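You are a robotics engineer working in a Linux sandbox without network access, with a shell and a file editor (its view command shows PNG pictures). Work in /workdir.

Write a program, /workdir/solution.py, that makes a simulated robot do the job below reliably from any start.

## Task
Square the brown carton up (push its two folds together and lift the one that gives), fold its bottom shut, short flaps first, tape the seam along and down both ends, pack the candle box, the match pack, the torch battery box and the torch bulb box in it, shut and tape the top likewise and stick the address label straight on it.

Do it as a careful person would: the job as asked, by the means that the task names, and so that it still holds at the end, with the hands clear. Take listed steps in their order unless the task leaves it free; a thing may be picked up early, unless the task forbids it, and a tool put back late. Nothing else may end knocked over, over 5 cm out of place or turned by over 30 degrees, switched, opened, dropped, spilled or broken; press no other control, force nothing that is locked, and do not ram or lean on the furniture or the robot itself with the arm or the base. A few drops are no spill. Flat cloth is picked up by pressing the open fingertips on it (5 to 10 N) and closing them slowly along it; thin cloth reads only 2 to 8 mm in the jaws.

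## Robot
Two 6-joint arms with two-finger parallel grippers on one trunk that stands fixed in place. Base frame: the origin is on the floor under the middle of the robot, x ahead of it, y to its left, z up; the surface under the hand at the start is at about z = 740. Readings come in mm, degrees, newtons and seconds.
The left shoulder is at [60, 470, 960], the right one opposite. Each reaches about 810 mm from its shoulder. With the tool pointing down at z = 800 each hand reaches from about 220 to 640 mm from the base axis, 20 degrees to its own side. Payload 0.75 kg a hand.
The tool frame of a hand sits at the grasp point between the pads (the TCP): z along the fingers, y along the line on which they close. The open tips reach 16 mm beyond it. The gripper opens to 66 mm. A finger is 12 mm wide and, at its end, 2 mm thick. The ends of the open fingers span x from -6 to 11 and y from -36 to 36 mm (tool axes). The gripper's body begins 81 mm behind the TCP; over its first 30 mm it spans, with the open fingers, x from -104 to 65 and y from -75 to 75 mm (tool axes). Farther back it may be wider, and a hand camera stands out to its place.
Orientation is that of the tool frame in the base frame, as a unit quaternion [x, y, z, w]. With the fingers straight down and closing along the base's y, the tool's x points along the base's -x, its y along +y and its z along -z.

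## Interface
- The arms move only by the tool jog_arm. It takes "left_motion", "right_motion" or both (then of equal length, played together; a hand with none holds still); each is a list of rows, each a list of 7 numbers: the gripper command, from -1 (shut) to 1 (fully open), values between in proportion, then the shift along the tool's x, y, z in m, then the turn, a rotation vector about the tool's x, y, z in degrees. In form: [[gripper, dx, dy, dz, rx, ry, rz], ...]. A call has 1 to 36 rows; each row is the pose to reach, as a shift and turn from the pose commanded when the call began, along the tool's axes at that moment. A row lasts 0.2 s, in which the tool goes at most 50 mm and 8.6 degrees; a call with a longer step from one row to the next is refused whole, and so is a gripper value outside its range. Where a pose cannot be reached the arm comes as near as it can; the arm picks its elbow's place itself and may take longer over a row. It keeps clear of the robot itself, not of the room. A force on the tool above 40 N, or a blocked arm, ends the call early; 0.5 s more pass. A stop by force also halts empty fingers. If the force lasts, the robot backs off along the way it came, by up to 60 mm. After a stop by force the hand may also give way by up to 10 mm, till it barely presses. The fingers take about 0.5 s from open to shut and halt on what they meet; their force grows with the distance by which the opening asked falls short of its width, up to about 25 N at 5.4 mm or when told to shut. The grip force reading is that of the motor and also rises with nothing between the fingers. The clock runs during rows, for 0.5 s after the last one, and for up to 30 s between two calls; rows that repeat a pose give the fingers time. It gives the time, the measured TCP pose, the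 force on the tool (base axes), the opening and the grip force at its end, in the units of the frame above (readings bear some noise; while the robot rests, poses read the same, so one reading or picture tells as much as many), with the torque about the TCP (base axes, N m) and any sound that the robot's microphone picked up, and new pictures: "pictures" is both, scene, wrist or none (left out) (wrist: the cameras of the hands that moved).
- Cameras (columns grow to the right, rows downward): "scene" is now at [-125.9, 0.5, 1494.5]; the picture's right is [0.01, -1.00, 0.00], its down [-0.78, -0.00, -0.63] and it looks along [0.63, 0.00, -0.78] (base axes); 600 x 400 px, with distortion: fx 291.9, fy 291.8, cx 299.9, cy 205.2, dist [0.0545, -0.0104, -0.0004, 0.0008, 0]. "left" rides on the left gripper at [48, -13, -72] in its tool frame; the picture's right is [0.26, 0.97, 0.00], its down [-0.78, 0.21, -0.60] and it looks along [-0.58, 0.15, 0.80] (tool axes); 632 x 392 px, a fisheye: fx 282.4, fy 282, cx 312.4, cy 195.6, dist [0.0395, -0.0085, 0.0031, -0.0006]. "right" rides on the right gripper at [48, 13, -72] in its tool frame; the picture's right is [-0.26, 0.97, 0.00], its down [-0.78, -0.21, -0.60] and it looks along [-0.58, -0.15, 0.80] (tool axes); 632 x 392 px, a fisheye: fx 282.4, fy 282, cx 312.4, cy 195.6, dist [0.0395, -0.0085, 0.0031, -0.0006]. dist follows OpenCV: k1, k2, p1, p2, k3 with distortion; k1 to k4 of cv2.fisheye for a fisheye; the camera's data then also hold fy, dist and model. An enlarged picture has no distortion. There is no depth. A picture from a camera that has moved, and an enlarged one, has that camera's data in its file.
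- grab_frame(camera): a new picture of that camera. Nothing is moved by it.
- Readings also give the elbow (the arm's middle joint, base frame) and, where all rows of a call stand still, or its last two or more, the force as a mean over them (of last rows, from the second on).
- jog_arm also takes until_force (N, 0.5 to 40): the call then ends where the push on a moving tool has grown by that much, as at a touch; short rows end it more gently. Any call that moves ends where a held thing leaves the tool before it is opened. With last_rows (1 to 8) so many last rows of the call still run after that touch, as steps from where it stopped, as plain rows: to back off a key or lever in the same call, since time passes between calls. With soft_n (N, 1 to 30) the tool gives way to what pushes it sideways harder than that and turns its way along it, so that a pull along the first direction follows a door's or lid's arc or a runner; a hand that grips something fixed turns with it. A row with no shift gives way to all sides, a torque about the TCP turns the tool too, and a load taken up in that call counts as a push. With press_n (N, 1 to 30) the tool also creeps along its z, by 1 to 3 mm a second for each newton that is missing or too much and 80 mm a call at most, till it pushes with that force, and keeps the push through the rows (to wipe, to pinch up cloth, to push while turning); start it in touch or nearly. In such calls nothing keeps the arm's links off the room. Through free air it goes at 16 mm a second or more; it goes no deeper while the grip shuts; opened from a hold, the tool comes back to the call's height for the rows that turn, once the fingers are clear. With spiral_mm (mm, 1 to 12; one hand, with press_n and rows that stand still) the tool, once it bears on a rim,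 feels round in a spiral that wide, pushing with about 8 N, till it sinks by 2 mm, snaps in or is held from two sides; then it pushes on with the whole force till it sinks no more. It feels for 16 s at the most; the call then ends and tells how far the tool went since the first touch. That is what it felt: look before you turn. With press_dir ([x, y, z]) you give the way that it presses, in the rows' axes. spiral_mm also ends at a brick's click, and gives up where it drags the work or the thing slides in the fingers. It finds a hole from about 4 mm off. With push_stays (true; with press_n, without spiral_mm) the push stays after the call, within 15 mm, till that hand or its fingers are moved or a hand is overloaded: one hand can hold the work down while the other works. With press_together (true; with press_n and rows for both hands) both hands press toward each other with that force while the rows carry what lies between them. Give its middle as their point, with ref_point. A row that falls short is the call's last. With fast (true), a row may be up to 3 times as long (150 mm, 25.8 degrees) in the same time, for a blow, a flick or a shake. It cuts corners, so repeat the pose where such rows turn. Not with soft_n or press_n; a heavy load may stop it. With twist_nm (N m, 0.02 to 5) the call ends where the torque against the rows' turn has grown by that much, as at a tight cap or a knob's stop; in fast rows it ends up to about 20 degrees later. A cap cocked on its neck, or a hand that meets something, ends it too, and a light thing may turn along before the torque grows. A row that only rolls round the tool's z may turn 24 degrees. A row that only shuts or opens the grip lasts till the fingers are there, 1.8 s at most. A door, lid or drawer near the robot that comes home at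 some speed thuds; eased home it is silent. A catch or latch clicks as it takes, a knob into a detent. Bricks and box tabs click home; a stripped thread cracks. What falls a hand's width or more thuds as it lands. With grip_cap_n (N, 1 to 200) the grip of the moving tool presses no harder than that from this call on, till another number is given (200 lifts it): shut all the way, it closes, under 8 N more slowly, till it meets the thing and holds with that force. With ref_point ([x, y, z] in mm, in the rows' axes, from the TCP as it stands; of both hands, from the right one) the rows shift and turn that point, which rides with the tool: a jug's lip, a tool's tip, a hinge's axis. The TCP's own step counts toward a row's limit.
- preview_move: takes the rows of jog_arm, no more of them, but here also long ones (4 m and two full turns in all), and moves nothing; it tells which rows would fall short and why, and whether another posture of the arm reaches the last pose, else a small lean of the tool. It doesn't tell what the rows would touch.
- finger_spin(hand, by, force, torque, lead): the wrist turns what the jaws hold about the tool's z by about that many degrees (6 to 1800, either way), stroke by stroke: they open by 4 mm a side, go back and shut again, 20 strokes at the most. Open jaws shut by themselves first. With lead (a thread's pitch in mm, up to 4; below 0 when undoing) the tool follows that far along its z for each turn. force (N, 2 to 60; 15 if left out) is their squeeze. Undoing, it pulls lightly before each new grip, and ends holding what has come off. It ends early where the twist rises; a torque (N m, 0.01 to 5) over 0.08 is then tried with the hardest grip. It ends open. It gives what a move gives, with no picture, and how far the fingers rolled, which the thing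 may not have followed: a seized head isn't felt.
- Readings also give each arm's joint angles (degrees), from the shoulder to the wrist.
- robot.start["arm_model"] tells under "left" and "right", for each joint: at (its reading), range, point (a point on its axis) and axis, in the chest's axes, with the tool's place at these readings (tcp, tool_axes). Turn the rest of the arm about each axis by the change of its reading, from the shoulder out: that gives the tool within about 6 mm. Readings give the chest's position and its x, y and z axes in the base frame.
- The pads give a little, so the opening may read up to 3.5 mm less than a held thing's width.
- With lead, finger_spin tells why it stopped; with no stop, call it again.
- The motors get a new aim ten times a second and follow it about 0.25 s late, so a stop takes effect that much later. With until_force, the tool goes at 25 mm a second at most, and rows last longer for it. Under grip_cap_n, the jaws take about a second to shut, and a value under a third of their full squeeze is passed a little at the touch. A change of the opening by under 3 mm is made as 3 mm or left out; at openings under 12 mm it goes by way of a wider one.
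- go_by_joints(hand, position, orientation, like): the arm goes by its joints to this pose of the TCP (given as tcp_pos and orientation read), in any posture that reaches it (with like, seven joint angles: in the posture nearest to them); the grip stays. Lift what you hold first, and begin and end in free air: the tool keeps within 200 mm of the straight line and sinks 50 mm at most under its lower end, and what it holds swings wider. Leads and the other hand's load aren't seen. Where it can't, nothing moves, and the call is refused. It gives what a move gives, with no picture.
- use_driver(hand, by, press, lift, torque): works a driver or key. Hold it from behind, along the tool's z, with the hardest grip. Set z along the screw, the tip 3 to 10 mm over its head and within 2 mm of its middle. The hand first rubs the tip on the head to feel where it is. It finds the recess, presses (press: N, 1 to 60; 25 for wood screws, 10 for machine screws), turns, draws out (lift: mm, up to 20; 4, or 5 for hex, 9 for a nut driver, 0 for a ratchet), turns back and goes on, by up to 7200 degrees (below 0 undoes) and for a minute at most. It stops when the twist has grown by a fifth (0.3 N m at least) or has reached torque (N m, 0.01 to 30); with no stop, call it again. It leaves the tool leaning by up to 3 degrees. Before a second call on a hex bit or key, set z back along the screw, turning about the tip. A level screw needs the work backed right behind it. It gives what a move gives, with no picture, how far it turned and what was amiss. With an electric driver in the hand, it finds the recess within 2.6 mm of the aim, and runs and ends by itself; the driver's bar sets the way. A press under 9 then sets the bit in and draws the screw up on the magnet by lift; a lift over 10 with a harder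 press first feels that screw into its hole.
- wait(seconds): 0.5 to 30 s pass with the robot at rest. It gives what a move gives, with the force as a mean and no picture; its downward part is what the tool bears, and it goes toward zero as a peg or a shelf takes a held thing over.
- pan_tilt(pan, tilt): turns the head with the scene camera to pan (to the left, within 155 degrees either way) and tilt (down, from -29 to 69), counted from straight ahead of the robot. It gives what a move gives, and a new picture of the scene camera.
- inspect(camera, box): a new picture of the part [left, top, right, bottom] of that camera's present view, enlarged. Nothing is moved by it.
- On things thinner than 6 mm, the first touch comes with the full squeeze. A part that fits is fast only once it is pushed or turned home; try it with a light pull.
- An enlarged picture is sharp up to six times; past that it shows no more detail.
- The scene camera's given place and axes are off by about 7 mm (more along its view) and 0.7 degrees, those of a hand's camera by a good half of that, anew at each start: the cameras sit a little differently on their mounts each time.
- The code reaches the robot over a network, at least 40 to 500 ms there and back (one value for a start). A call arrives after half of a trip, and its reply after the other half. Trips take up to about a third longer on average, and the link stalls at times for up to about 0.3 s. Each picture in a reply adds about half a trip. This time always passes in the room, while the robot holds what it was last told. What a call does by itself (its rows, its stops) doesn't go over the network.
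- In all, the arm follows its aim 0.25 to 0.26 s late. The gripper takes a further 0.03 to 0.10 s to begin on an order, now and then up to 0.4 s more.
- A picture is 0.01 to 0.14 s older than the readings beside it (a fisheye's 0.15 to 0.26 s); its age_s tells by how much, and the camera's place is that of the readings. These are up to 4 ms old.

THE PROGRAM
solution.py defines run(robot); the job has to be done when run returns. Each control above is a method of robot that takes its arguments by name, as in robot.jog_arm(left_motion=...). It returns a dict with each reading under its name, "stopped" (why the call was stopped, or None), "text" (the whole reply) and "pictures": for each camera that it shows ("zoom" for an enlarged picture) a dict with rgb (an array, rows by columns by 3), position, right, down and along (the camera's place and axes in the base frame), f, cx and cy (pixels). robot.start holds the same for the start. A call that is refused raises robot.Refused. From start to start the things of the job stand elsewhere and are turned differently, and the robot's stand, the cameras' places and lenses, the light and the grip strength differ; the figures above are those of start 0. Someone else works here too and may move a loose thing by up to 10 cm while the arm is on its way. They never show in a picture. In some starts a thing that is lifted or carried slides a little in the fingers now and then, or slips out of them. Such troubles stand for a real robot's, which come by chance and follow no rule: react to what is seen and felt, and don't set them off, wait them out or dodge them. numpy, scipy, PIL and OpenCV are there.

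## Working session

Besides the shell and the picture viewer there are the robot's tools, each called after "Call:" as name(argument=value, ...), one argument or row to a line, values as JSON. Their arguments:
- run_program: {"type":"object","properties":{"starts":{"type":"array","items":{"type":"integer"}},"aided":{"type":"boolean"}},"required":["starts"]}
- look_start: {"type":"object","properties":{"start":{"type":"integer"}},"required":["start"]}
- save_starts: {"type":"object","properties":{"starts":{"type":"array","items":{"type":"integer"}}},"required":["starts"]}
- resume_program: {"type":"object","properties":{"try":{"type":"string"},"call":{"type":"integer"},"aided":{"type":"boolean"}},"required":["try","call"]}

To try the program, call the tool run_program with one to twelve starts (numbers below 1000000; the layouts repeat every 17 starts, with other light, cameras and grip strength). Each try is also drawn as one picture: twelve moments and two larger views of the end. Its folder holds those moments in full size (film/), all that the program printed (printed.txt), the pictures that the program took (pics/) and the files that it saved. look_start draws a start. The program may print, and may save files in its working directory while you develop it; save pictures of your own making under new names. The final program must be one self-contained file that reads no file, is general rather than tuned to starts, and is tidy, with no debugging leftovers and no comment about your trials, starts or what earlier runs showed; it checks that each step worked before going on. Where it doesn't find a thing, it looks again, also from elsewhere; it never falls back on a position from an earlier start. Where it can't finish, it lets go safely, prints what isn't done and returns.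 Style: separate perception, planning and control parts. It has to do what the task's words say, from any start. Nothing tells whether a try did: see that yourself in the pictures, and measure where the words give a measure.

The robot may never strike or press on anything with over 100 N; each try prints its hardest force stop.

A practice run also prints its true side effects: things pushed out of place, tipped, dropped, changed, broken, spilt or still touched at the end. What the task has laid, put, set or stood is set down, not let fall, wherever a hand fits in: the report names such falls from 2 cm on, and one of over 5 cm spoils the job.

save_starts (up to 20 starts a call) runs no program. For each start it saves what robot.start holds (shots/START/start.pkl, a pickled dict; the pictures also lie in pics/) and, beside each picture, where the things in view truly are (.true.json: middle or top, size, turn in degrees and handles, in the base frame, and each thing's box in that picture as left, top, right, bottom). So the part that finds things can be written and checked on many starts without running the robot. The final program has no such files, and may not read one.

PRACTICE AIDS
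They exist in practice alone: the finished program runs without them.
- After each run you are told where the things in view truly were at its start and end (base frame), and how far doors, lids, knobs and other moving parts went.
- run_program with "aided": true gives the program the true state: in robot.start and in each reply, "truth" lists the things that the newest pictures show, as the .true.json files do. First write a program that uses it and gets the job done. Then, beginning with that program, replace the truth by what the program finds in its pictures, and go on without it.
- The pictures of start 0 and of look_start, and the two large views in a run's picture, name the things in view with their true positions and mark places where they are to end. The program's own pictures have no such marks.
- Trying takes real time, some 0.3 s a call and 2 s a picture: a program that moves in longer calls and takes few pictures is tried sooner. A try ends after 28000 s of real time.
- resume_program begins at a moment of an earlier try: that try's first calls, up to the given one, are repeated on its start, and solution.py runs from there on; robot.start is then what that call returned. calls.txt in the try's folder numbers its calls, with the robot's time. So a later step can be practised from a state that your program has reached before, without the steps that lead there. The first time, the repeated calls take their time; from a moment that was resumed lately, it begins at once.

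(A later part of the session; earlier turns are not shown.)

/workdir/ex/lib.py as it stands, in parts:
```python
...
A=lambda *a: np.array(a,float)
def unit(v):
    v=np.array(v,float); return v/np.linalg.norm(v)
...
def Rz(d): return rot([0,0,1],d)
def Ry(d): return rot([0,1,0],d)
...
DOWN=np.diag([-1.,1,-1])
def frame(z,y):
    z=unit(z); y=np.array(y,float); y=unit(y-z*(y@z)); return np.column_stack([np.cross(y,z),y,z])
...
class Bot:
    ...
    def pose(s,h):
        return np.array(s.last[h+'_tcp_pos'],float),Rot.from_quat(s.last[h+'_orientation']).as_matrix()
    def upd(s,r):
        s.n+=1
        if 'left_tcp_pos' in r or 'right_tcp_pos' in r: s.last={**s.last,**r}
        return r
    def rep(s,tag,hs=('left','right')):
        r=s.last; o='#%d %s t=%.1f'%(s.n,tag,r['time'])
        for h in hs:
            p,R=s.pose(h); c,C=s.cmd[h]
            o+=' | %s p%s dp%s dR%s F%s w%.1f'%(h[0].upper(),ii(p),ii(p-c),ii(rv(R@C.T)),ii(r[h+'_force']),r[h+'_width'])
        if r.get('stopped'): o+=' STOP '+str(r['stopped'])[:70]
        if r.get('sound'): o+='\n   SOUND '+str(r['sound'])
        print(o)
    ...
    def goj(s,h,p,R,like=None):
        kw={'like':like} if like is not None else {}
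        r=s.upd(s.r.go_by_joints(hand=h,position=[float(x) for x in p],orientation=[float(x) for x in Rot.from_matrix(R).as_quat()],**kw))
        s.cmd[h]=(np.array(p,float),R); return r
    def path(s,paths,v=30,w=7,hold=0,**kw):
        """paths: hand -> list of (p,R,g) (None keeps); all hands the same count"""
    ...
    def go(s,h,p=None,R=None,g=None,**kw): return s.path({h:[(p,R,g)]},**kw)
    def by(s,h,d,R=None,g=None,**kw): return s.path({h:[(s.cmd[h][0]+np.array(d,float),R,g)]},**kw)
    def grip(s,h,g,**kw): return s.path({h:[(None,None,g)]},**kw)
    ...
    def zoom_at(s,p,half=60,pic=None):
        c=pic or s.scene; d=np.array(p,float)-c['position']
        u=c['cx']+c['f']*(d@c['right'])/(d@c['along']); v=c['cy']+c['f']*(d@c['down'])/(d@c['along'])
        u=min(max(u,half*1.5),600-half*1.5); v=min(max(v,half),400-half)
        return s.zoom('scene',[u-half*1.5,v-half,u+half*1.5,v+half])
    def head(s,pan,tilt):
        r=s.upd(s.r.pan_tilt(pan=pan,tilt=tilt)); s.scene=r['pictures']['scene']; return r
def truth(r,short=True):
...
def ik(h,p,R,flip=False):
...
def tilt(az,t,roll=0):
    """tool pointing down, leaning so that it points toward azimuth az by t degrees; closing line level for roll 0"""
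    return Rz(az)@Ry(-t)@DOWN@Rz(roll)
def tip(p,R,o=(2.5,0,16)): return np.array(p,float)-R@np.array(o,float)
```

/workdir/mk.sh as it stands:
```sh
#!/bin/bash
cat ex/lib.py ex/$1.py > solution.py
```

View /workdir/m.png

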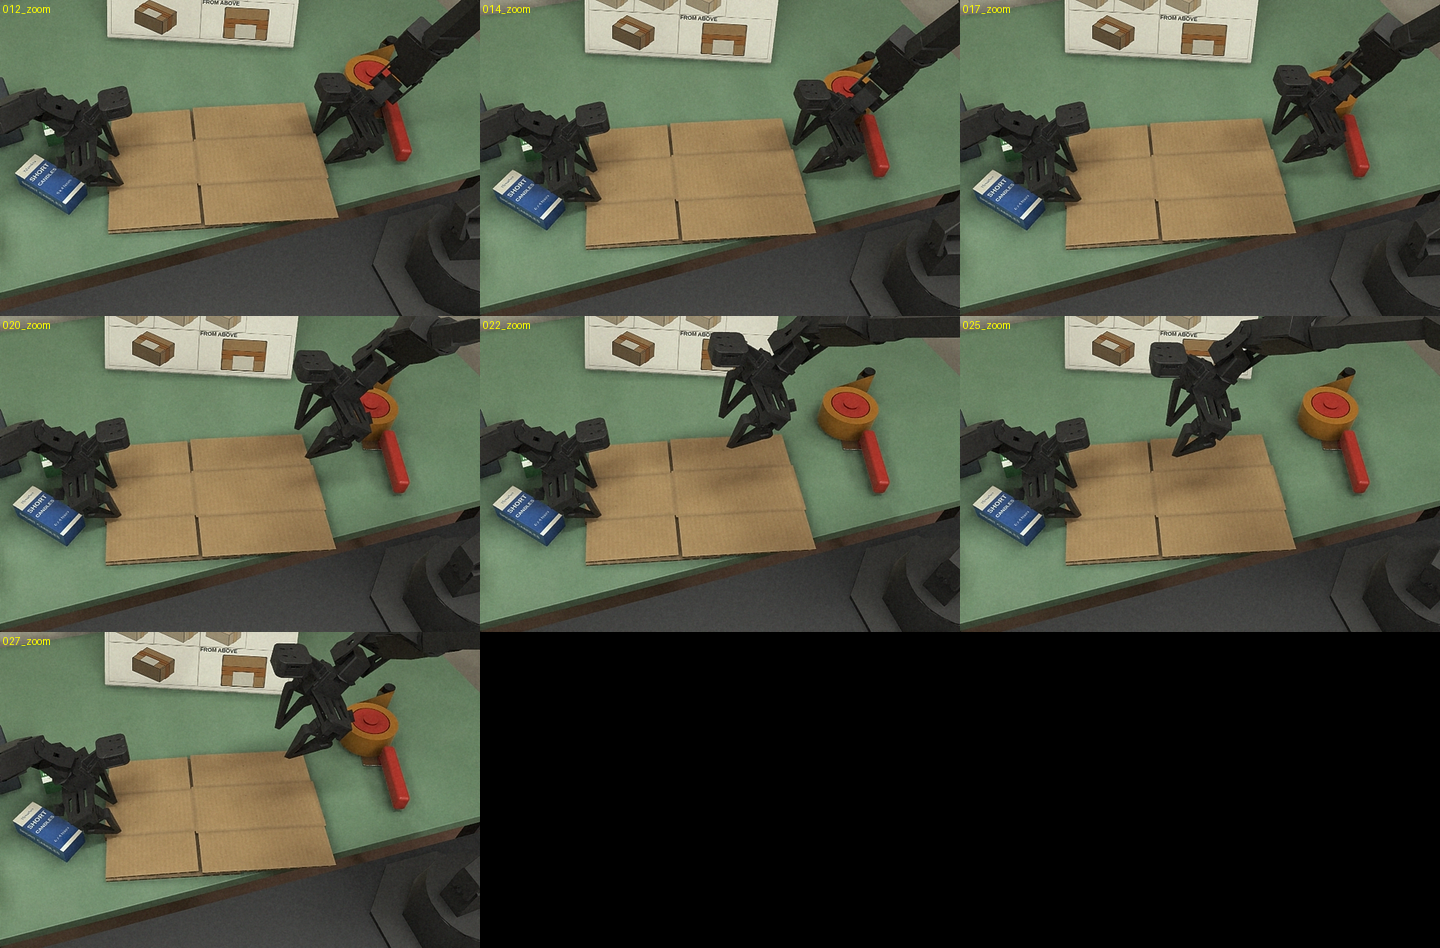

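```bash
cd /workdir; cat > ex/e2.py <<'E'
def run(robot):
    b=Bot(robot)
    b.head(-15,50)
    c=A(394,-195,740); yaw=-96; e1=Rz(yaw)[:,0]; Z=A(0,0,1)
    RL=tilt(yaw,31); RR=tilt(yaw+180,30)
    pl=tip(c-e1*122+Z*4,RL); pr=tip(c+e1*290+Z*3,RR)
    b.path({'left':[(pl+Z*150,RL,1),(pl+Z*12,RL,1)],'right':[(pr+Z*150,RR,1),(pr+Z*12,RR,1)]},hold=2); b.rep('above')
    for k in range(4):
        b.path({h:[(b.cmd[h][0]-Z*6,None,None)] for h in ('left','right')},v=3); b.rep('down')
    b.by('right',-e1*25+Z*6,v=4); b.rep('push')
    for k in range(2):
        b.by('right',-e1*7,v=4); b.rep('push')
    truth(b.zoom_at(c+e1*80,70))
    p0=b.cmd['right'][0]
    for ths in ((4,8,),(14,20),(30,40,50),(60,75,90),(100,110)):
        b.path({'right':[(p0-e1*(160*(1-np.cos(np.radians(t))))+Z*(160*np.sin(np.radians(t))),None,None) for t in ths]},v=6); b.rep('arc %d'%ths[-1]); truth(b.zoom_at(c+e1*80+Z*50,70))
    b.by('right',e1*120+Z*10,v=10); b.rep('off'); truth(b.zoom_at(c+e1*80+Z*50,70))
E
./mk.sh e2
```

```text
(no output)
```

Call:
run_program(
  starts=[10],
  aided=true,
)

```text
start 10: the program ran to its end; ended at 35 s after 22 calls; force stops 1, the hardest at 42 N; side effects: none; picture: runs/007_start10/film.png
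truly, at the start (base frame, mm): brown carton middle [394.0, -195.0, 742.0], turned -96.0 degrees; candle box middle [416.0, 52.0, 758.0], turned -49.0 degrees; brown carton inside top [349.0, -190.0, 823.0], turned -96.0 degrees; match pack middle [328.0, 184.0, 755.0], turned 82.0 degrees; torch battery box middle [498.0, 296.0, 755.0], turned -171.0 degrees; torch bulb box middle [551.0, 32.0, 757.0], turned 94.0 degrees; address label middle [558.0, 154.0, 815.0], turned -82.0 degrees; brown carton left bottom flap middle [311.0, -151.0, 748.0], turned to 0.0 degrees (shut 90.0, open 0.0); brown carton front bottom flap middle [303.0, -185.0, 742.0], turned to 0.0 degrees (shut 90.0, open 0.0); brown carton left wall middle [398.0, -160.0, 748.0], turned to 2.0 degrees (shut 90.0, open 0.0); label feeder middle [584.0, 158.0, 777.0], turned -82.0 degrees; brown carton left top flap middle [484.0, -170.0, 748.0], turned to 0.0 degrees (shut 90.0, open 0.0); brown carton back bottom flap middle [285.0, -344.0, 751.0], turned to 0.0 degrees (shut 90.0, open 0.0); brown carton front top flap middle [484.0, -205.0, 742.0], turned to 0.0 degrees (shut 90.0, open 0.0); brown carton back wall middle [376.0, -354.0, 751.0], turned to 178.0 degrees (shut 90.0, open 0.0)
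truly, at the end (base frame, mm): brown carton middle [451.0, -145.0, 742.0], turned -106.0 degrees; candle box middle [416.0, 52.0, 758.0], turned -49.0 degrees; brown carton inside top [409.0, -132.0, 823.0], turned -106.0 degrees; match pack middle [328.0, 184.0, 755.0], turned 82.0 degrees; torch battery box middle [498.0, 296.0, 755.0], turned -171.0 degrees; torch bulb box middle [552.0, 34.0, 757.0], turned 94.0 degrees; address label middle [558.0, 154.0, 815.0], turned -82.0 degrees; brown carton left wall middle [464.0, -100.0, 786.0], turned to 30.1 degrees (shut 90.0, open 0.0); brown carton left bottom flap middle [380.0, -76.0, 785.0], turned to 0.0 degrees (shut 90.0, open 0.0); brown carton left top flap middle [548.0, -124.0, 786.0], turned to 0.0 degrees (shut 90.0, open 0.0); brown carton back wall middle [413.0, -278.0, 826.0], turned to 149.9 degrees (shut 90.0, open 0.0); brown carton front bottom flap middle [364.0, -119.0, 742.0], turned to 0.0 degrees (shut 90.0, open 0.0); brown carton right wall middle [400.0, -323.0, 782.0], turned to 30.1 degrees (shut 90.0, open 0.0); brown carton front top flap middle [539.0, -170.0, 742.0], turned to 0.1 degrees (shut 90.0, open 0.0); brown carton back top flap middle [501.0, -303.0, 826.0], turned to 0.0 degrees (shut 90.0, open 0.0); brown carton right top flap middle [485.0, -347.0, 782.0], turned to -0.0 degrees (shut 90.0, open 0.0)
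truly, parts that move: brown carton left bottom flap turns from 90 (shut) to 0 (open) degrees: 0 at the start, 0 to 0 on the way, 0 at the end; brown carton front bottom flap turns from 90 (shut) to 0 (open) degrees: 0 at the start, 0 to 0 on the way, 0 at the end; brown carton left wall turns from 90 (shut) to 0 (open) degrees: 2 at the start, 2 to 84.7 on the way, 30.1 at the end; brown carton left top flap turns from 90 (shut) to 0 (open) degrees: 0 at the start, 0 to 0 on the way, 0 at the end; brown carton back bottom flap turns from 90 (shut) to 0 (open) degrees: 0 at the start, 0 to 0 on the way, 0 at the end; brown carton front top flap turns from 90 (shut) to 0 (open) degrees: 0 at the start, 0 to 0.1 on the way, 0.1 at the end; brown carton back wall turns from 90 (shut) to 0 (open) degrees: 178 at the start, 95.3 to 178 on the way, 149.9 at the end; brown carton back top flap turns from 90 (shut) to 0 (open) degrees: 0 at the start, 0 to 0 on the way, 0 at the end
#2 above t=6.5 | L p(408,-71,777) dp(1,-3,6) dR(0,0,0) F(-1,-1,4) w66.0 | R p(364,-484,772) dp(1,5,2) dR(1,0,0) F(1,-2,4) w66.0
#3 down t=7.5 | L p(408,-71,772) dp(1,-3,7) dR(0,0,0) F(0,-1,3) w66.0 | R p(363,-484,764) dp(0,5,0) dR(1,0,0) F(-1,-1,3) w66.0
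#4 down t=8.6 | L p(407,-69,763) dp(-1,-2,4) dR(0,0,0) F(-6,6,4) w66.0 | R p(362,-484,761) dp(-1,6,3) dR(1,0,1) F(-6,1,13) w65.3
#5 down t=9.7 | L p(407,-69,758) dp(0,-2,5) dR(0,0,0) F(-4,5,4) w66.0 | R p(363,-484,760) dp(0,5,8) dR(2,-1,1) F(-14,0,30) w64.0
#6 down t=10.8 | L p(408,-69,757) dp(0,0,0) dR(0,0,0) F(-3,6,4) w65.3 | R p(362,-484,760) dp(0,0,0) dR(0,0,0) F(-3,0,8) w65.0 STOP stopped in row 2 (right hand): the force on the tool passed its limit 
#7 push t=12.9 | L p(410,-67,758) dp(2,2,0) dR(0,0,0) F(-3,4,2) w66.0 | R p(365,-464,762) dp(1,-4,-4) dR(0,1,-1) F(5,-5,-6) w66.0
#8 push t=14.0 | L p(415,-64,758) dp(7,5,0) dR(0,0,1) F(-2,5,2) w66.0 | R p(366,-460,762) dp(1,-7,-4) dR(0,1,-1) F(6,-6,-6) w66.0
#9 push t=15.1 | L p(417,-62,758) dp(10,7,0) dR(0,0,1) F(-1,5,4) w66.0 | R p(367,-457,761) dp(1,-11,-5) dR(-1,1,-2) F(6,-8,-6) w66.0
   TRUTH carton [400, -176, 742] y-100 t0; bw=178; lw=2
#11 arc 8 t=16.8 | L p(418,-62,758) dp(10,7,0) dR(0,0,1) F(-1,7,5) w66.0 | R p(368,-456,784) dp(2,-11,-5) dR(-1,0,-2) F(4,-8,-8) w66.0
   TRUTH carton [400, -176, 748] y-100 t3; bw=178; lw=2
#13 arc 20 t=18.9 | L p(419,-61,758) dp(11,8,0) dR(0,0,1) F(-1,7,4) w66.0 | R p(368,-451,817) dp(1,-15,-4) dR(-1,0,-2) F(2,-9,-6) w66.0
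   TRUTH carton [401, -174, 758] y-100 t8; bw=178; lw=2
#15 arc 50 t=22.8 | L p(436,-47,757) dp(28,23,0) dR(1,-1,1) F(2,11,7) w66.0 | R p(376,-420,882) dp(5,-31,-7) dR(-2,-1,-2) F(-3,-19,0) w66.0
   TRUTH carton [420, -156, 777] y-99 t18; bw=177; lw=2
#17 arc 90 t=27.5 | L p(440,-47,760) dp(32,22,3) dR(0,-1,2) F(-1,15,5) w66.0 | R p(389,-314,919) dp(7,-28,-7) dR(-2,0,-3) F(-11,-17,0) w66.0
   TRUTH carton [423, -171, 743] y-101 t1; bw=99; lw=81; rw=81
#19 arc 110 t=30.9 | L p(477,-19,765) dp(69,50,8) dR(0,-1,6) F(0,1,0) w66.0 | R p(414,-282,917) dp(0,0,0) dR(0,0,0) F(2,-1,1) w66.0 STOP stopped in row 10 (left hand): the arm was blocked (hand on something 
   TRUTH carton [450, -147, 742] y-106 t0; bw=95; lw=84; rw=84
#21 off t=34.4 | L p(477,-19,765) dp(70,50,8) dR(0,-1,6) F(-3,3,1) w66.0 | R p(403,-400,925) dp(1,1,-2) dR(0,0,0) F(9,-1,-3) w66.0
   TRUTH carton [451, -145, 742] y-106 t0; bw=149; ftf=0; lw=30
```

```bash
cd /workdir; python3 mont.py last 3 0.8 zoom
```

```text
runs/007_start10 (1440, 948) 7
```

View /workdir/m.png

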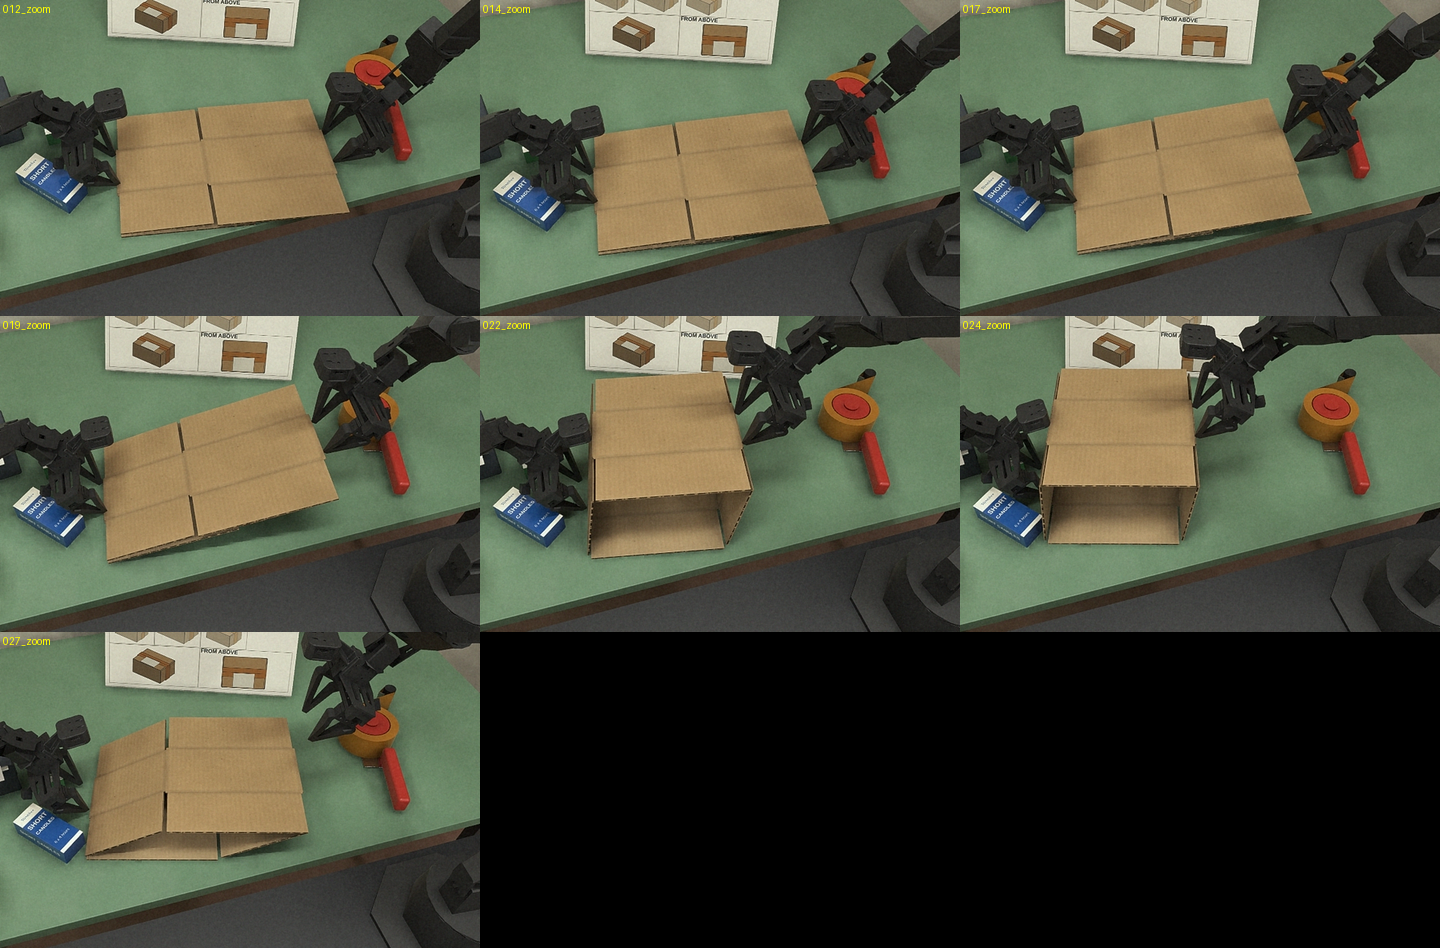

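```bash
cd /workdir
python3 - <<'E'
import json,numpy as np
np.set_printoptions(precision=1,suppress=True)
def bp(f,u,v,z):
    c=json.load(open(f)); d=np.array(c['along'])+np.array(c['right'])*(u-c['cx'])/c['f']+np.array(c['down'])*(v-c['cy'])/c['f']
    p=np.array(c['position']); return p+d*(z-p[2])/d[2]
f='runs/004_start0/pics/006_zoom.json'
g=lambda x,y,z: bp(f,(x-758)/1.2,y/1.2,z)
for n,a in dict(roller=(1107,681,794),rollerL=(1086,681,794),rollerR=(1128,681,794),blade=(1146,659,794),bladeroot=(1127,650,794),roll=(1179,493,794),rollL=(1075,493,794),rollR=(1284,493,794),hubL=(1107,494,794),hubR=(1251,494,794),h0=(1053,128,784),h1=(1106,392,784),hl=(1058,260,778),hr=(1102,260,778),pl=(1177,336,742),pl2=(1124,344,742)).items(): print(n,g(*a))
f='runs/004_start0/pics/003_zoom.json'
g=lambda x,y,z: bp(f,(x)/1.2,y/1.2,z)
for n,a in dict(roller=(230,517,794),rollerL=(151,517,794),rollerR=(309,517,794),blade=(380,418,794),root=(304,377,794),rollfront=(490,107,794),tapeend=(720,36,794)).items(): print(n,g(*a))
f='runs/003_start0/pics/016_zoom.json'
g=lambda x,y,z: bp(f,(x-632),y-632,z)
for n,a in dict(roller=(833,719,794),roll=(890,824,794),rollL=(808,826,794),rollR=(972,826,794),h1=(988,853,784),h0=(1148,936,784)).items(): print(n,g(*a))
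E
```

```text
roller [ 587.7 -682.3  794. ]
rollerL [ 586.8 -694.   794. ]
rollerR [ 588.7 -670.6  794. ]
blade [ 575.6 -659.4  794. ]
bladeroot [ 569.1 -669.3  794. ]
roll [ 479.2 -634.1  794. ]
rollL [ 474.6 -687.9  794. ]
rollR [ 483.9 -580.   794. ]
hubL [ 476.6 -671.4  794. ]
hubR [ 483. -597.  794.]
h0 [ 294.9 -679.6  784. ]
h1 [ 424.6 -667.3  784. ]
hl [ 355.9 -685.1  778. ]
hr [ 357.9 -663.   778. ]
pl [ 405.2 -626.2  742. ]
pl2 [ 407.2 -657.   742. ]
roller [ 583.3 -689.4  794. ]
rollerL [ 582.3 -701.2  794. ]
rollerR [ 584.3 -677.7  794. ]
blade [ 570.2 -665.9  794. ]
root [ 563.1 -676.4  794. ]
rollfront [ 527.7 -647.2  794. ]
tapeend [ 521.3 -615.8  794. ]
roller [ 568.1 -678.9  794. ]
roll [ 460.3 -629.7  794. ]
rollL [ 496.1 -591.1  794. ]
rollR [ 421.7 -665.5  794. ]
h1 [ 404.  -662.2  784. ]
h0 [ 283.3 -676.   784. ]
```

```bash
cd /workdir
cat > ex/e3.py <<'E'
def run(robot):
    b=Bot(robot); Z=A(0,0,1)
    b.go('left',A(330,200,1050),DOWN)
    b.head(-35,42)
    G=Rz(5); ro=A(454,-663,769)+G@A(141.5,-50.5,0)
    p=ro+G@A(-186,32,-4); R=G@DOWN
    b.path({'right':[(p+Z*150,R,0.5),(p+Z*60,R,0.5)]},hold=2); b.rep('above',['right'])
    b.go('right',p,R,v=10,hold=2,pictures='wrist'); b.rep('at',['right'])
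    b.grip('right',-1); b.rep('grip',['right']); truth(b.zoom_at(p+G@A(40,0,0),50))
    b.by('right',Z*20,v=5,hold=3); b.rep('lift',['right']); truth(b.zoom_at(p+G@A(40,0,0),50))
    b.by('right',Z*100,v=10,hold=3,pictures='wrist'); b.rep('lift',['right']); truth(b.zoom_at(p+G@A(40,0,100),50))
    r=b.upd(robot.wait(seconds=3)); b.rep('wait',['right']); print(r['right_wrist_torque']); truth(r)
    p=A(420,-450,1050)
    b.go('right',p,R,v=20,hold=2); b.rep('moved',['right']); truth(b.zoom_at(p+G@A(40,0,0),70))
    R2=frame([1,0,0],[0,0,1]) ; R2=Rz(0)@Ry(-90)@DOWN@Rz(90)
    b.go('right',A(520,-450,1050),Ry(-70)@DOWN@Rz(0),v=20,w=4,hold=2); b.rep('pitched',['right']); truth(b.zoom_at(p+G@A(100,0,50),70))
    b.go('right',None,Ry(-70)@DOWN@Rz(-90),v=20,w=4,hold=2); b.rep('rolled',['right']); truth(b.zoom_at(p+G@A(100,0,0),70))
E
./mk.sh e3
```

```text
(no output)
```

Call:
run_program(
  starts=[0],
  aided=true,
)

```text
start 0: the program ran to its end; ended at 36 s after 17 calls; force stops 0; side effects: gp gun is still touched; picture: runs/008_start0/film.png
truly, at the start (base frame, mm): brown carton middle [440.0, -270.0, 742.0], turned -90.0 degrees; candle box middle [425.0, 94.0, 758.0], turned 14.0 degrees; brown carton inside top [395.0, -270.0, 823.0], turned -90.0 degrees; match pack middle [310.0, 14.0, 755.0], turned 174.0 degrees; torch battery box middle [329.0, 131.0, 755.0], turned 153.0 degrees; torch bulb box middle [465.0, -98.0, 757.0], turned 85.0 degrees; address label middle [535.0, 50.0, 815.0], turned -90.0 degrees; brown carton back bottom flap middle [349.0, -430.0, 751.0], turned to 0.0 degrees (shut 90.0, open 0.0); brown carton back wall middle [440.0, -430.0, 751.0], turned to 178.0 degrees (shut 90.0, open 0.0); brown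 carton back top flap middle [531.0, -430.0, 751.0], turned to 0.0 degrees (shut 90.0, open 0.0); brown carton front bottom flap middle [349.0, -270.0, 742.0], turned to 0.0 degrees (shut 90.0, open 0.0); brown carton left bottom flap middle [353.0, -235.0, 748.0], turned to 0.0 degrees (shut 90.0, open 0.0); brown carton left wall middle [440.0, -235.0, 748.0], turned to 2.0 degrees (shut 90.0, open 0.0); label feeder middle [561.0, 50.0, 777.0], turned -90.0 degrees; brown carton front top flap middle [531.0, -270.0, 742.0], turned to 0.0 degrees (shut 90.0, open 0.0); brown carton left top flap middle [527.0, -235.0, 748.0], turned to 0.0 degrees (shut 90.0, open 0.0)
truly, at the end (base frame, mm): brown carton middle [440.0, -270.0, 742.0], turned -90.0 degrees; candle box middle [425.0, 94.0, 758.0], turned 14.0 degrees; brown carton inside top [395.0, -270.0, 823.0], turned -90.0 degrees; match pack middle [310.0, 14.0, 755.0], turned 174.0 degrees; torch battery box middle [329.0, 131.0, 755.0], turned 153.0 degrees; torch bulb box middle [465.0, -98.0, 757.0], turned 85.0 degrees; address label middle [535.0, 50.0, 815.0], turned -90.0 degrees; red tape gun middle [522.0, -401.0, 1011.0], turned 54.0 degrees; brown carton back top flap middle [531.0, -430.0, 751.0], turned to 0.0 degrees (shut 90.0, open 0.0); brown carton back wall middle [440.0, -430.0, 751.0], turned to 178.0 degrees (shut 90.0, open 0.0); brown carton back bottom flap middle [349.0, -430.0, 751.0], turned to 0.0 degrees (shut 90.0, open 0.0); brown carton front top flap middle [531.0, -270.0, 742.0], turned to 0.0 degrees (shut 90.0, open 0.0); brown carton left top flap middle [527.0, -235.0, 748.0], turned to 0.0 degrees (shut 90.0, open 0.0); brown carton left wall middle [440.0, -235.0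, 748.0], turned to 2.0 degrees (shut 90.0, open 0.0); brown carton front bottom flap middle [349.0, -270.0, 742.0], turned to 0.0 degrees (shut 90.0, open 0.0); brown carton left bottom flap middle [353.0, -235.0, 748.0], turned to 0.0 degrees (shut 90.0, open 0.0)
truly, parts that move: brown carton back bottom flap turns from 90 (shut) to 0 (open) degrees: 0 at the start, 0 to 0 on the way, 0 at the end; brown carton back wall turns from 90 (shut) to 0 (open) degrees: 178 at the start, 178 to 178 on the way, 178 at the end; brown carton back top flap turns from 90 (shut) to 0 (open) degrees: 0 at the start, 0 to 0 on the way, 0 at the end; brown carton front bottom flap turns from 90 (shut) to 0 (open) degrees: 0 at the start, 0 to 0 on the way, 0 at the end; brown carton left bottom flap turns from 90 (shut) to 0 (open) degrees: 0 at the start, 0 to 0 on the way, 0 at the end; brown carton left wall turns from 90 (shut) to 0 (open) degrees: 2 at the start, 2 to 2 on the way, 2 at the end; brown carton front top flap turns from 90 (shut) to 0 (open) degrees: 0 at the start, 0 to 0 on the way, 0 at the end; brown carton left top flap turns from 90 (shut) to 0 (open) degrees: 0 at the start, 0 to 0 on the way, 0 at the end
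#3 above t=7.4 | R p(414,-684,827) dp(3,1,2) dR(1,0,0) F(1,-2,4) w49.9
#4 at t=9.7 | R p(415,-684,768) dp(4,1,3) dR(1,0,0) F(1,-1,3) w49.9
#5 grip t=10.9 | R p(414,-684,766) dp(3,2,1) dR(0,0,0) F(-3,1,5) w21.9
   TRUTH carton [440, -270, 742] y-90 t0; bw=178; rw=2; gun [454, -665, 769] y6 t0
#7 lift t=13.3 | R p(409,-680,773) dp(-2,5,-12) dR(1,1,0) F(6,-3,-10) w21.6
   TRUTH carton [440, -270, 742] y-90 t0; bw=178; rw=2; gun [449, -663, 773] y4 t2
#9 lift t=16.9 | R p(408,-680,872) dp(-3,5,-14) dR(2,2,0) F(2,-1,-10) w21.6
   TRUTH carton [440, -270, 742] y-90 t0; bw=178; rw=2; gun [447, -664, 845] y4 t34
#11 wait t=20.9 | R p(408,-681,872) dp(-3,5,-14) dR(2,2,0) F(1,-2,-10) w21.6
[-0.2, -0.14, 0.0]
   TRUTH carton [440, -270, 742] y-90 t0; bw=178; rw=2; gun [447, -664, 845] y4 t34
#12 moved t=25.0 | R p(419,-449,1038) dp(-1,1,-12) dR(0,2,0) F(2,1,-8) w21.6
   TRUTH carton [440, -270, 742] y-90 t0; bw=178; lw=2; rw=2; gun [458, -430, 1004] y3 t40
SHORT ["right hand out of reach, approached as far as the arm can: row 17 (row 17: the arm can't take that pose from this posture; short by 4.0 mm and 3.0 degrees)"]
#14 pitched t=29.4 | R p(510,-452,1047) dp(0,0,0) dR(0,0,0) F(0,1,0) w21.6
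   TRUTH carton [440, -270, 742] y-90 t0; bw=178; lw=2; rw=2; gun [551, -425, 1071] y1 t23
#16 rolled t=35.4 | R p(509,-447,1047) dp(0,5,0) dR(-1,0,1) F(0,-1,0) w21.6
   TRUTH carton [440, -270, 742] y-90 t0; bw=178; lw=2; rw=2; gun [522, -401, 1011] y54 t74
```

```bash
cd /workdir; python3 mont.py last 3 0.8 zoom right
```

```text
runs/008_start0 (1515, 945) 8
```

View /workdir/m.png

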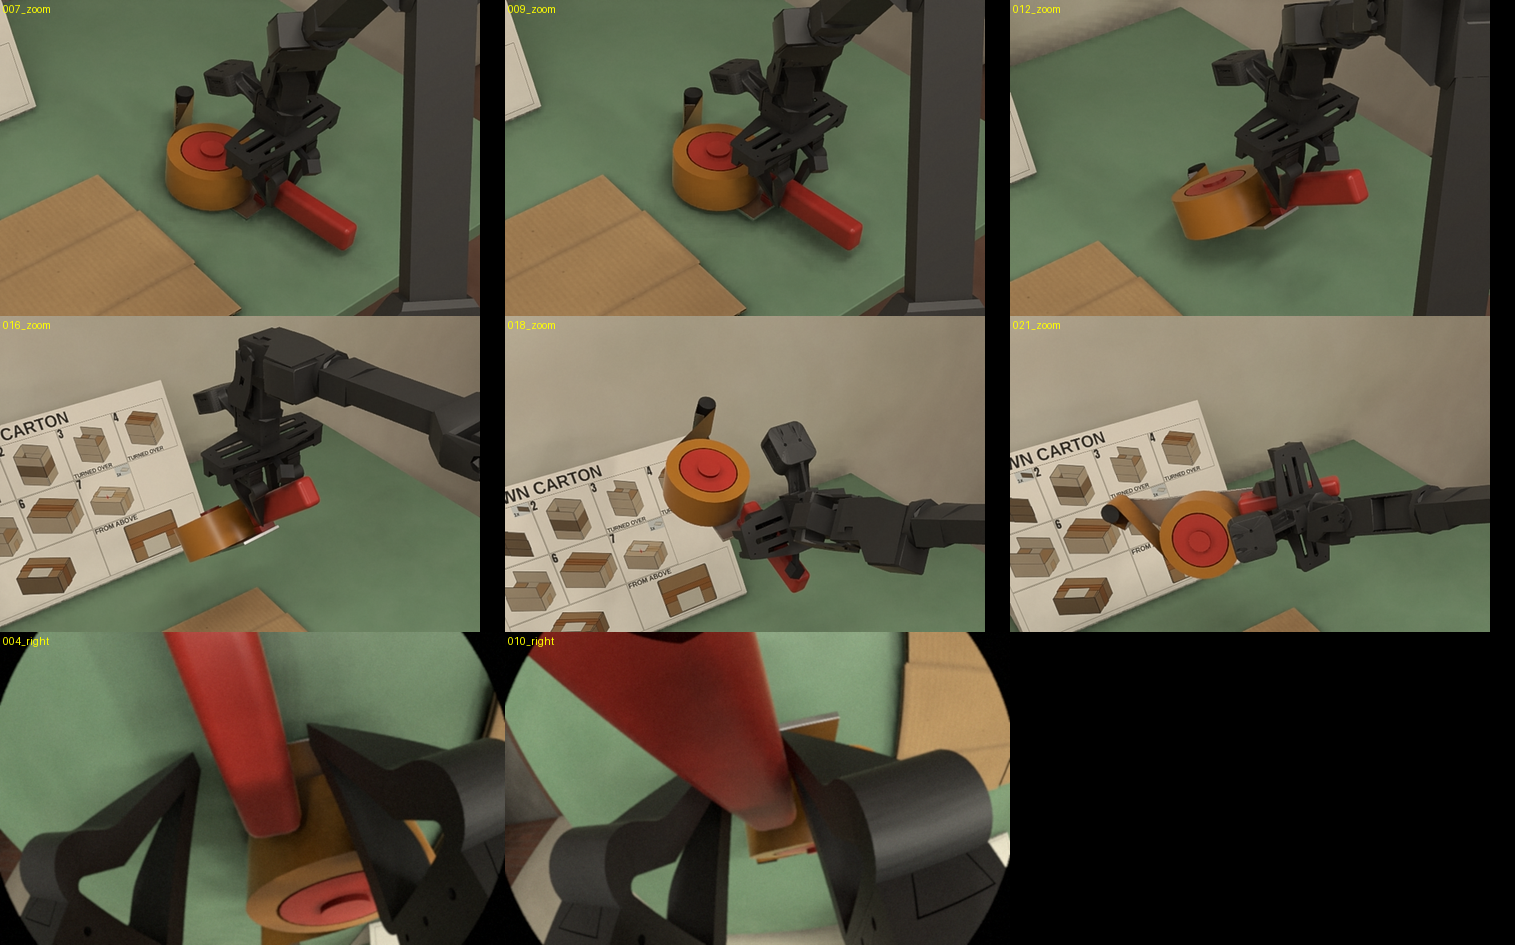

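```bash
cd /workdir
cat >> ex/lib.py <<'E'
Z=A(0,0,1)
def gunG(trav,phi,n=A(0,0,-1)):
    """gun axes for travel direction trav on a surface with inward normal n, contact angle phi"""
    t=unit(trav); c,s=np.cos(np.radians(phi)),np.sin(np.radians(phi))
    u=c*n+s*t; v=s*n-c*t
    return np.column_stack([u,v,np.cross(u,v)])
GT=36.; GREL=(A(-179,32,-3),tilt(0,GT))
def gun2tool(ro,G): return np.array(ro,float)+G@GREL[0],G@GREL[1]
def pick_gun(b,c,yaw):
    G=Rz(yaw); ro=np.array(c,float)+G@A(141.5,-50.5,0); p,R=gun2tool(ro,G)
    b.path({'right':[(p+Z*150,R,0.5),(p+Z*40,R,0.5)]},hold=2)
    e=b.pose('right')[0]-b.cmd['right'][0]
    b.go('right',p-e,R,v=10,hold=2); b.rep('at',['right'])
    b.grip('right',-1); b.rep('grip',['right'])
    b.by('right',Z*120,v=10,hold=3); b.rep('lift',['right'])
E
cat > ex/e3.py <<'E'
def run(robot):
    b=Bot(robot)
    b.go('left',A(330,200,1050),DOWN)
    b.head(-25,45)
    pick_gun(b,(394+0,0,0) if 0 else (454,-663,769),5)
    truth(b.zoom_at(A(450,-663,880),60))
    t=A(0,1,0); G=gunG(t,-20); ro=A(440,-480,850)
    p,R=gun2tool(ro,G); print(ik('right',p,R))
    b.go('right',A(400,-560,1060),v=25); b.go('right',p,R,v=20,w=6,hold=2); b.rep('hang',['right']); truth(b.zoom_at(ro+Z*80,70))
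    RL=tilt(-60,45); pl=tip(A(400,-175,752),RL)
    b.path({'left':[(pl+Z*150,RL,-1),(pl+Z*20,RL,-1),(pl-Z*8,RL,-1)]},v=20,hold=2); b.rep('pin',['left'])
    b.by('right',-Z*70,v=10,hold=2); b.rep('down',['right'])
    for k in range(5):
        b.by('right',-Z*4,v=2,hold=2); b.rep('down',['right'])
    truth(b.zoom_at(A(440,-430,800),45))
    for k in range(3):
        b.by('right',t*45,v=6,hold=2); b.rep('pull'); truth(b.zoom_at(A(440,-430,800),45))
E
./mk.sh e3
```

```text
(no output)
```

Call:
run_program(
  starts=[0],
  aided=true,
)

```text
start 0: the program ran to its end; ended at 43 s after 24 calls; force stops 0; side effects: gp carton left is still touched; gp gun is still touched; picture: runs/009_start0/film.png
truly, at the start (base frame, mm): brown carton middle [440.0, -270.0, 742.0], turned -90.0 degrees; candle box middle [425.0, 94.0, 758.0], turned 14.0 degrees; brown carton inside top [395.0, -270.0, 823.0], turned -90.0 degrees; match pack middle [310.0, 14.0, 755.0], turned 174.0 degrees; torch battery box middle [329.0, 131.0, 755.0], turned 153.0 degrees; torch bulb box middle [465.0, -98.0, 757.0], turned 85.0 degrees; address label middle [535.0, 50.0, 815.0], turned -90.0 degrees; brown carton back bottom flap middle [349.0, -430.0, 751.0], turned to 0.0 degrees (shut 90.0, open 0.0); brown carton back wall middle [440.0, -430.0, 751.0], turned to 178.0 degrees (shut 90.0, open 0.0); brown carton back top flap middle [531.0, -430.0, 751.0], turned to 0.0 degrees (shut 90.0, open 0.0); brown carton front bottom flap middle [349.0, -270.0, 742.0], turned to 0.0 degrees (shut 90.0, open 0.0); brown carton left bottom flap middle [353.0, -235.0, 748.0], turned to 0.0 degrees (shut 90.0, open 0.0); brown carton left wall middle [440.0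, -235.0, 748.0], turned to 2.0 degrees (shut 90.0, open 0.0); label feeder middle [561.0, 50.0, 777.0], turned -90.0 degrees; brown carton front top flap middle [531.0, -270.0, 742.0], turned to 0.0 degrees (shut 90.0, open 0.0); brown carton left top flap middle [527.0, -235.0, 748.0], turned to 0.0 degrees (shut 90.0, open 0.0)
truly, at the end (base frame, mm): brown carton middle [441.0, -272.0, 742.0], turned -90.0 degrees; candle box middle [425.0, 94.0, 758.0], turned 14.0 degrees; brown carton inside top [396.0, -271.0, 823.0], turned -90.0 degrees; match pack middle [310.0, 14.0, 755.0], turned 174.0 degrees; torch battery box middle [329.0, 131.0, 755.0], turned 153.0 degrees; torch bulb box middle [465.0, -98.0, 757.0], turned 85.0 degrees; address label middle [535.0, 50.0, 815.0], turned -90.0 degrees; red tape gun middle [440.0, -503.0, 986.0], turned -73.0 degrees; brown carton left wall middle [441.0, -236.0, 748.0], turned to 2.0 degrees (shut 90.0, open 0.0); brown carton left bottom flap middle [353.0, -236.0, 748.0], turned to 0.0 degrees (shut 90.0, open 0.0); brown carton front bottom flap middle [349.0, -271.0, 742.0], turned to 0.0 degrees (shut 90.0, open 0.0); brown carton left top flap middle [528.0, -237.0, 748.0], turned to 0.0 degrees (shut 90.0, open 0.0); brown carton front top flap middle [532.0, -272.0, 742.0], turned to -0.0 degrees (shut 90.0, open 0.0); brown carton back wall middle [440.0, -431.0, 751.0], turned to 178.0 degrees (shut 90.0, open 0.0); brown carton back bottom flap middle [349.0, -431.0, 751.0], turned to 0.0 degrees (shut 90.0, open 0.0); label feeder middle [561.0, 50.0, 777.0], turned -90.0 degrees
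truly, parts that move: brown carton back bottom flap turns from 90 (shut) to 0 (open) degrees: 0 at the start, 0 to 0 on the way, 0 at the end; brown carton back wall turns from 90 (shut) to 0 (open) degrees: 178 at the start, 178 to 178 on the way, 178 at the end; brown carton back top flap turns from 90 (shut) to 0 (open) degrees: 0 at the start, 0 to 0 on the way, 0 at the end; brown carton front bottom flap turns from 90 (shut) to 0 (open) degrees: 0 at the start, 0 to 0 on the way, 0 at the end; brown carton left bottom flap turns from 90 (shut) to 0 (open) degrees: 0 at the start, 0 to 0 on the way, 0 at the end; brown carton left wall turns from 90 (shut) to 0 (open) degrees: 2 at the start, 2 to 2 on the way, 2 at the end; brown carton front top flap turns from 90 (shut) to 0 (open) degrees: 0 at the start, 0 to 0 on the way, -0 at the end; brown carton left top flap turns from 90 (shut) to 0 (open) degrees: 0 at the start, 0 to 0 on the way, 0 at the end
right -3 0 9 [   4.5  -23.2  138.6  -45.6   12.1 -177.7]
SHORT ['right hand out of reach, approached as far as the arm can: row 2 (row 2: joint 6 at its end (1 is at the shoulder); short by 11.0 mm and 1.0 degrees)']
#12 down t=31.8 | R p(435,-472,1027) dp(0,0,0) dR(0,0,0) F(0,1,1) w21.9
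WARN margin right -4 1 4 [  3.9 -22.9 138.  -42.8  11.7 178.6]
#13 down t=33.3 | R p(436,-472,1023) dp(0,0,0) dR(-1,0,1) F(-1,0,2) w21.9
WARN margin right -5 0 4 [   3.9  -22.7  138.3  -44.4   11.4 -179.8]
#14 down t=34.8 | R p(436,-473,1020) dp(1,-1,1) dR(-1,0,1) F(0,0,2) w21.9
WARN margin right -1 0 4 [   3.9  -22.3  138.8  -47.9   10.7 -176.3]
SHORT ['right hand out of reach, approached as far as the arm can: row 2 (row 2: joint 6 at its end (1 is at the shoulder); short by 4.0 mm and 1.0 degrees)']
#15 down t=36.1 | R p(436,-473,1017) dp(0,0,0) dR(0,0,0) F(0,0,0) w21.9
WARN margin right -3 1 4 [  3.2 -21.7 138.7 -43.6   9.9 178.4]
#16 down t=37.6 | R p(436,-474,1014) dp(-1,-1,0) dR(0,0,0) F(0,0,2) w21.9
WARN margin right -5 0 4 [   3.2  -21.5  139.   -45.6    9.6 -179.6]
#17 down t=39.1 | R p(436,-475,1010) dp(-1,-2,1) dR(0,0,0) F(0,1,0) w21.9
   TRUTH carton [441, -271, 742] y-90 t0; bw=178; lw=2; gun [441, -510, 988] y-73 t84
SHORT ['right hand out of reach, approached as far as the arm can: row 1 (row 1: joint 6 at its end (1 is at the shoulder); short by 7.0 mm and 0.0 degrees)']
#19 pull t=40.2 | L p(398,-166,765) dp(3,1,8) dR(0,0,0) F(-7,14,6) w0.0 | R p(436,-475,1010) dp(0,0,0) dR(0,0,0) F(0,0,0) w21.9
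   TRUTH carton [441, -271, 742] y-90 t0; bw=178; lw=2; gun [441, -510, 988] y-73 t84
WARN margin right -4 0 10 [   3.9  -21.5  139.1  -46.1    9.9 -178.9]
SHORT ['right hand out of reach, approached as far as the arm can: row 2 (row 2: joint 6 at its end (1 is at the shoulder); short by 6.0 mm and 0.0 degrees)']
#21 pull t=41.6 | L p(398,-166,765) dp(3,1,8) dR(0,0,0) F(-6,14,7) w0.0 | R p(435,-473,1009) dp(0,0,0) dR(0,0,0) F(-2,-1,-3) w21.9
   TRUTH carton [441, -272, 742] y-90 t0; bw=178; lw=2; gun [440, -508, 986] y-73 t85
WARN margin right -4 0 10 [   4.2  -21.5  139.1  -44.8   10.  -178.9]
SHORT ['right hand out of reach, approached as far as the arm can: row 2 (row 2: joint 6 at its end (1 is at the shoulder); short by 7.0 mm and 0.0 degrees)']
#23 pull t=43.0 | L p(398,-166,765) dp(3,1,8) dR(0,0,0) F(-6,13,7) w0.0 | R p(434,-468,1008) dp(0,0,0) dR(0,0,0) F(-4,-4,-3) w21.9
   TRUTH carton [441, -272, 742] y-90 t0; bw=178; lw=2; gun [440, -503, 986] y-73 t84
```

```bash
cd /workdir; python3 mont.py last 3 0.9 zoom
```

```text
runs/009_start0 (1620, 712) 6
```

View /workdir/m.png

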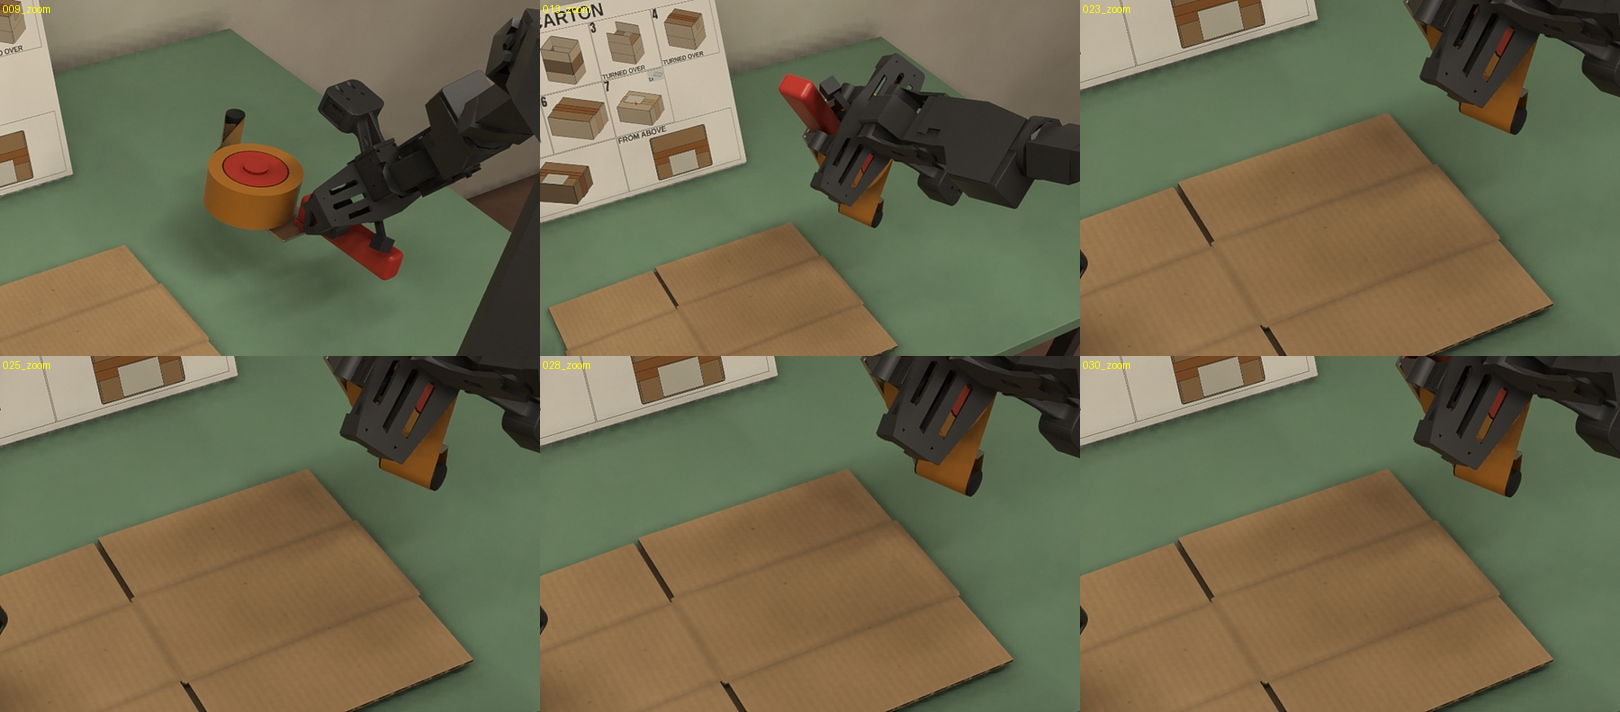

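```bash
cd /workdir
cat >> ex/lib.py <<'E'
GREL=(A(-180,32,-3),tilt(0,28,180))
E
cat > ex/e3.py <<'E'
def run(robot):
    b=Bot(robot)
    b.go('left',A(330,200,1050),DOWN)
    b.head(-25,45)
    p,R=gun2tool(A(454,-663,769)+Rz(5)@A(141.5,-50.5,0),Rz(5)); print(ik('right',p,R))
    b.goj('right',p+Z*170,R)
    pick_gun(b,(454,-663,769),5)
    truth(b.zoom_at(A(450,-663,880),60))
    t=A(0,1,0); G=gunG(t,-20); ro=A(440,-480,850)
    p,R=gun2tool(ro,G); print(ik('right',p,R))
    b.go('right',A(400,-600,1060),v=25); b.goj('right',p,R); b.rep('hang',['right']); truth(b.zoom_at(ro+Z*80,70))
    RL=tilt(-60,45); pl=tip(A(400,-175,752),RL)
    b.path({'left':[(pl+Z*150,RL,-1),(pl+Z*20,RL,-1),(pl-Z*8,RL,-1)]},v=20,hold=2); b.rep('pin',['left'])
    b.by('right',-Z*70,v=10,hold=2); b.rep('down',['right'])
    for k in range(5):
        b.by('right',-Z*4,v=2,hold=2); b.rep('down',['right'])
    truth(b.zoom_at(A(440,-430,800),45))
    for k in range(3):
        b.by('right',t*45,v=6,hold=2); b.rep('pull'); truth(b.zoom_at(A(440,-430,800),45))
E
./mk.sh e3
```

```text
(no output)
```

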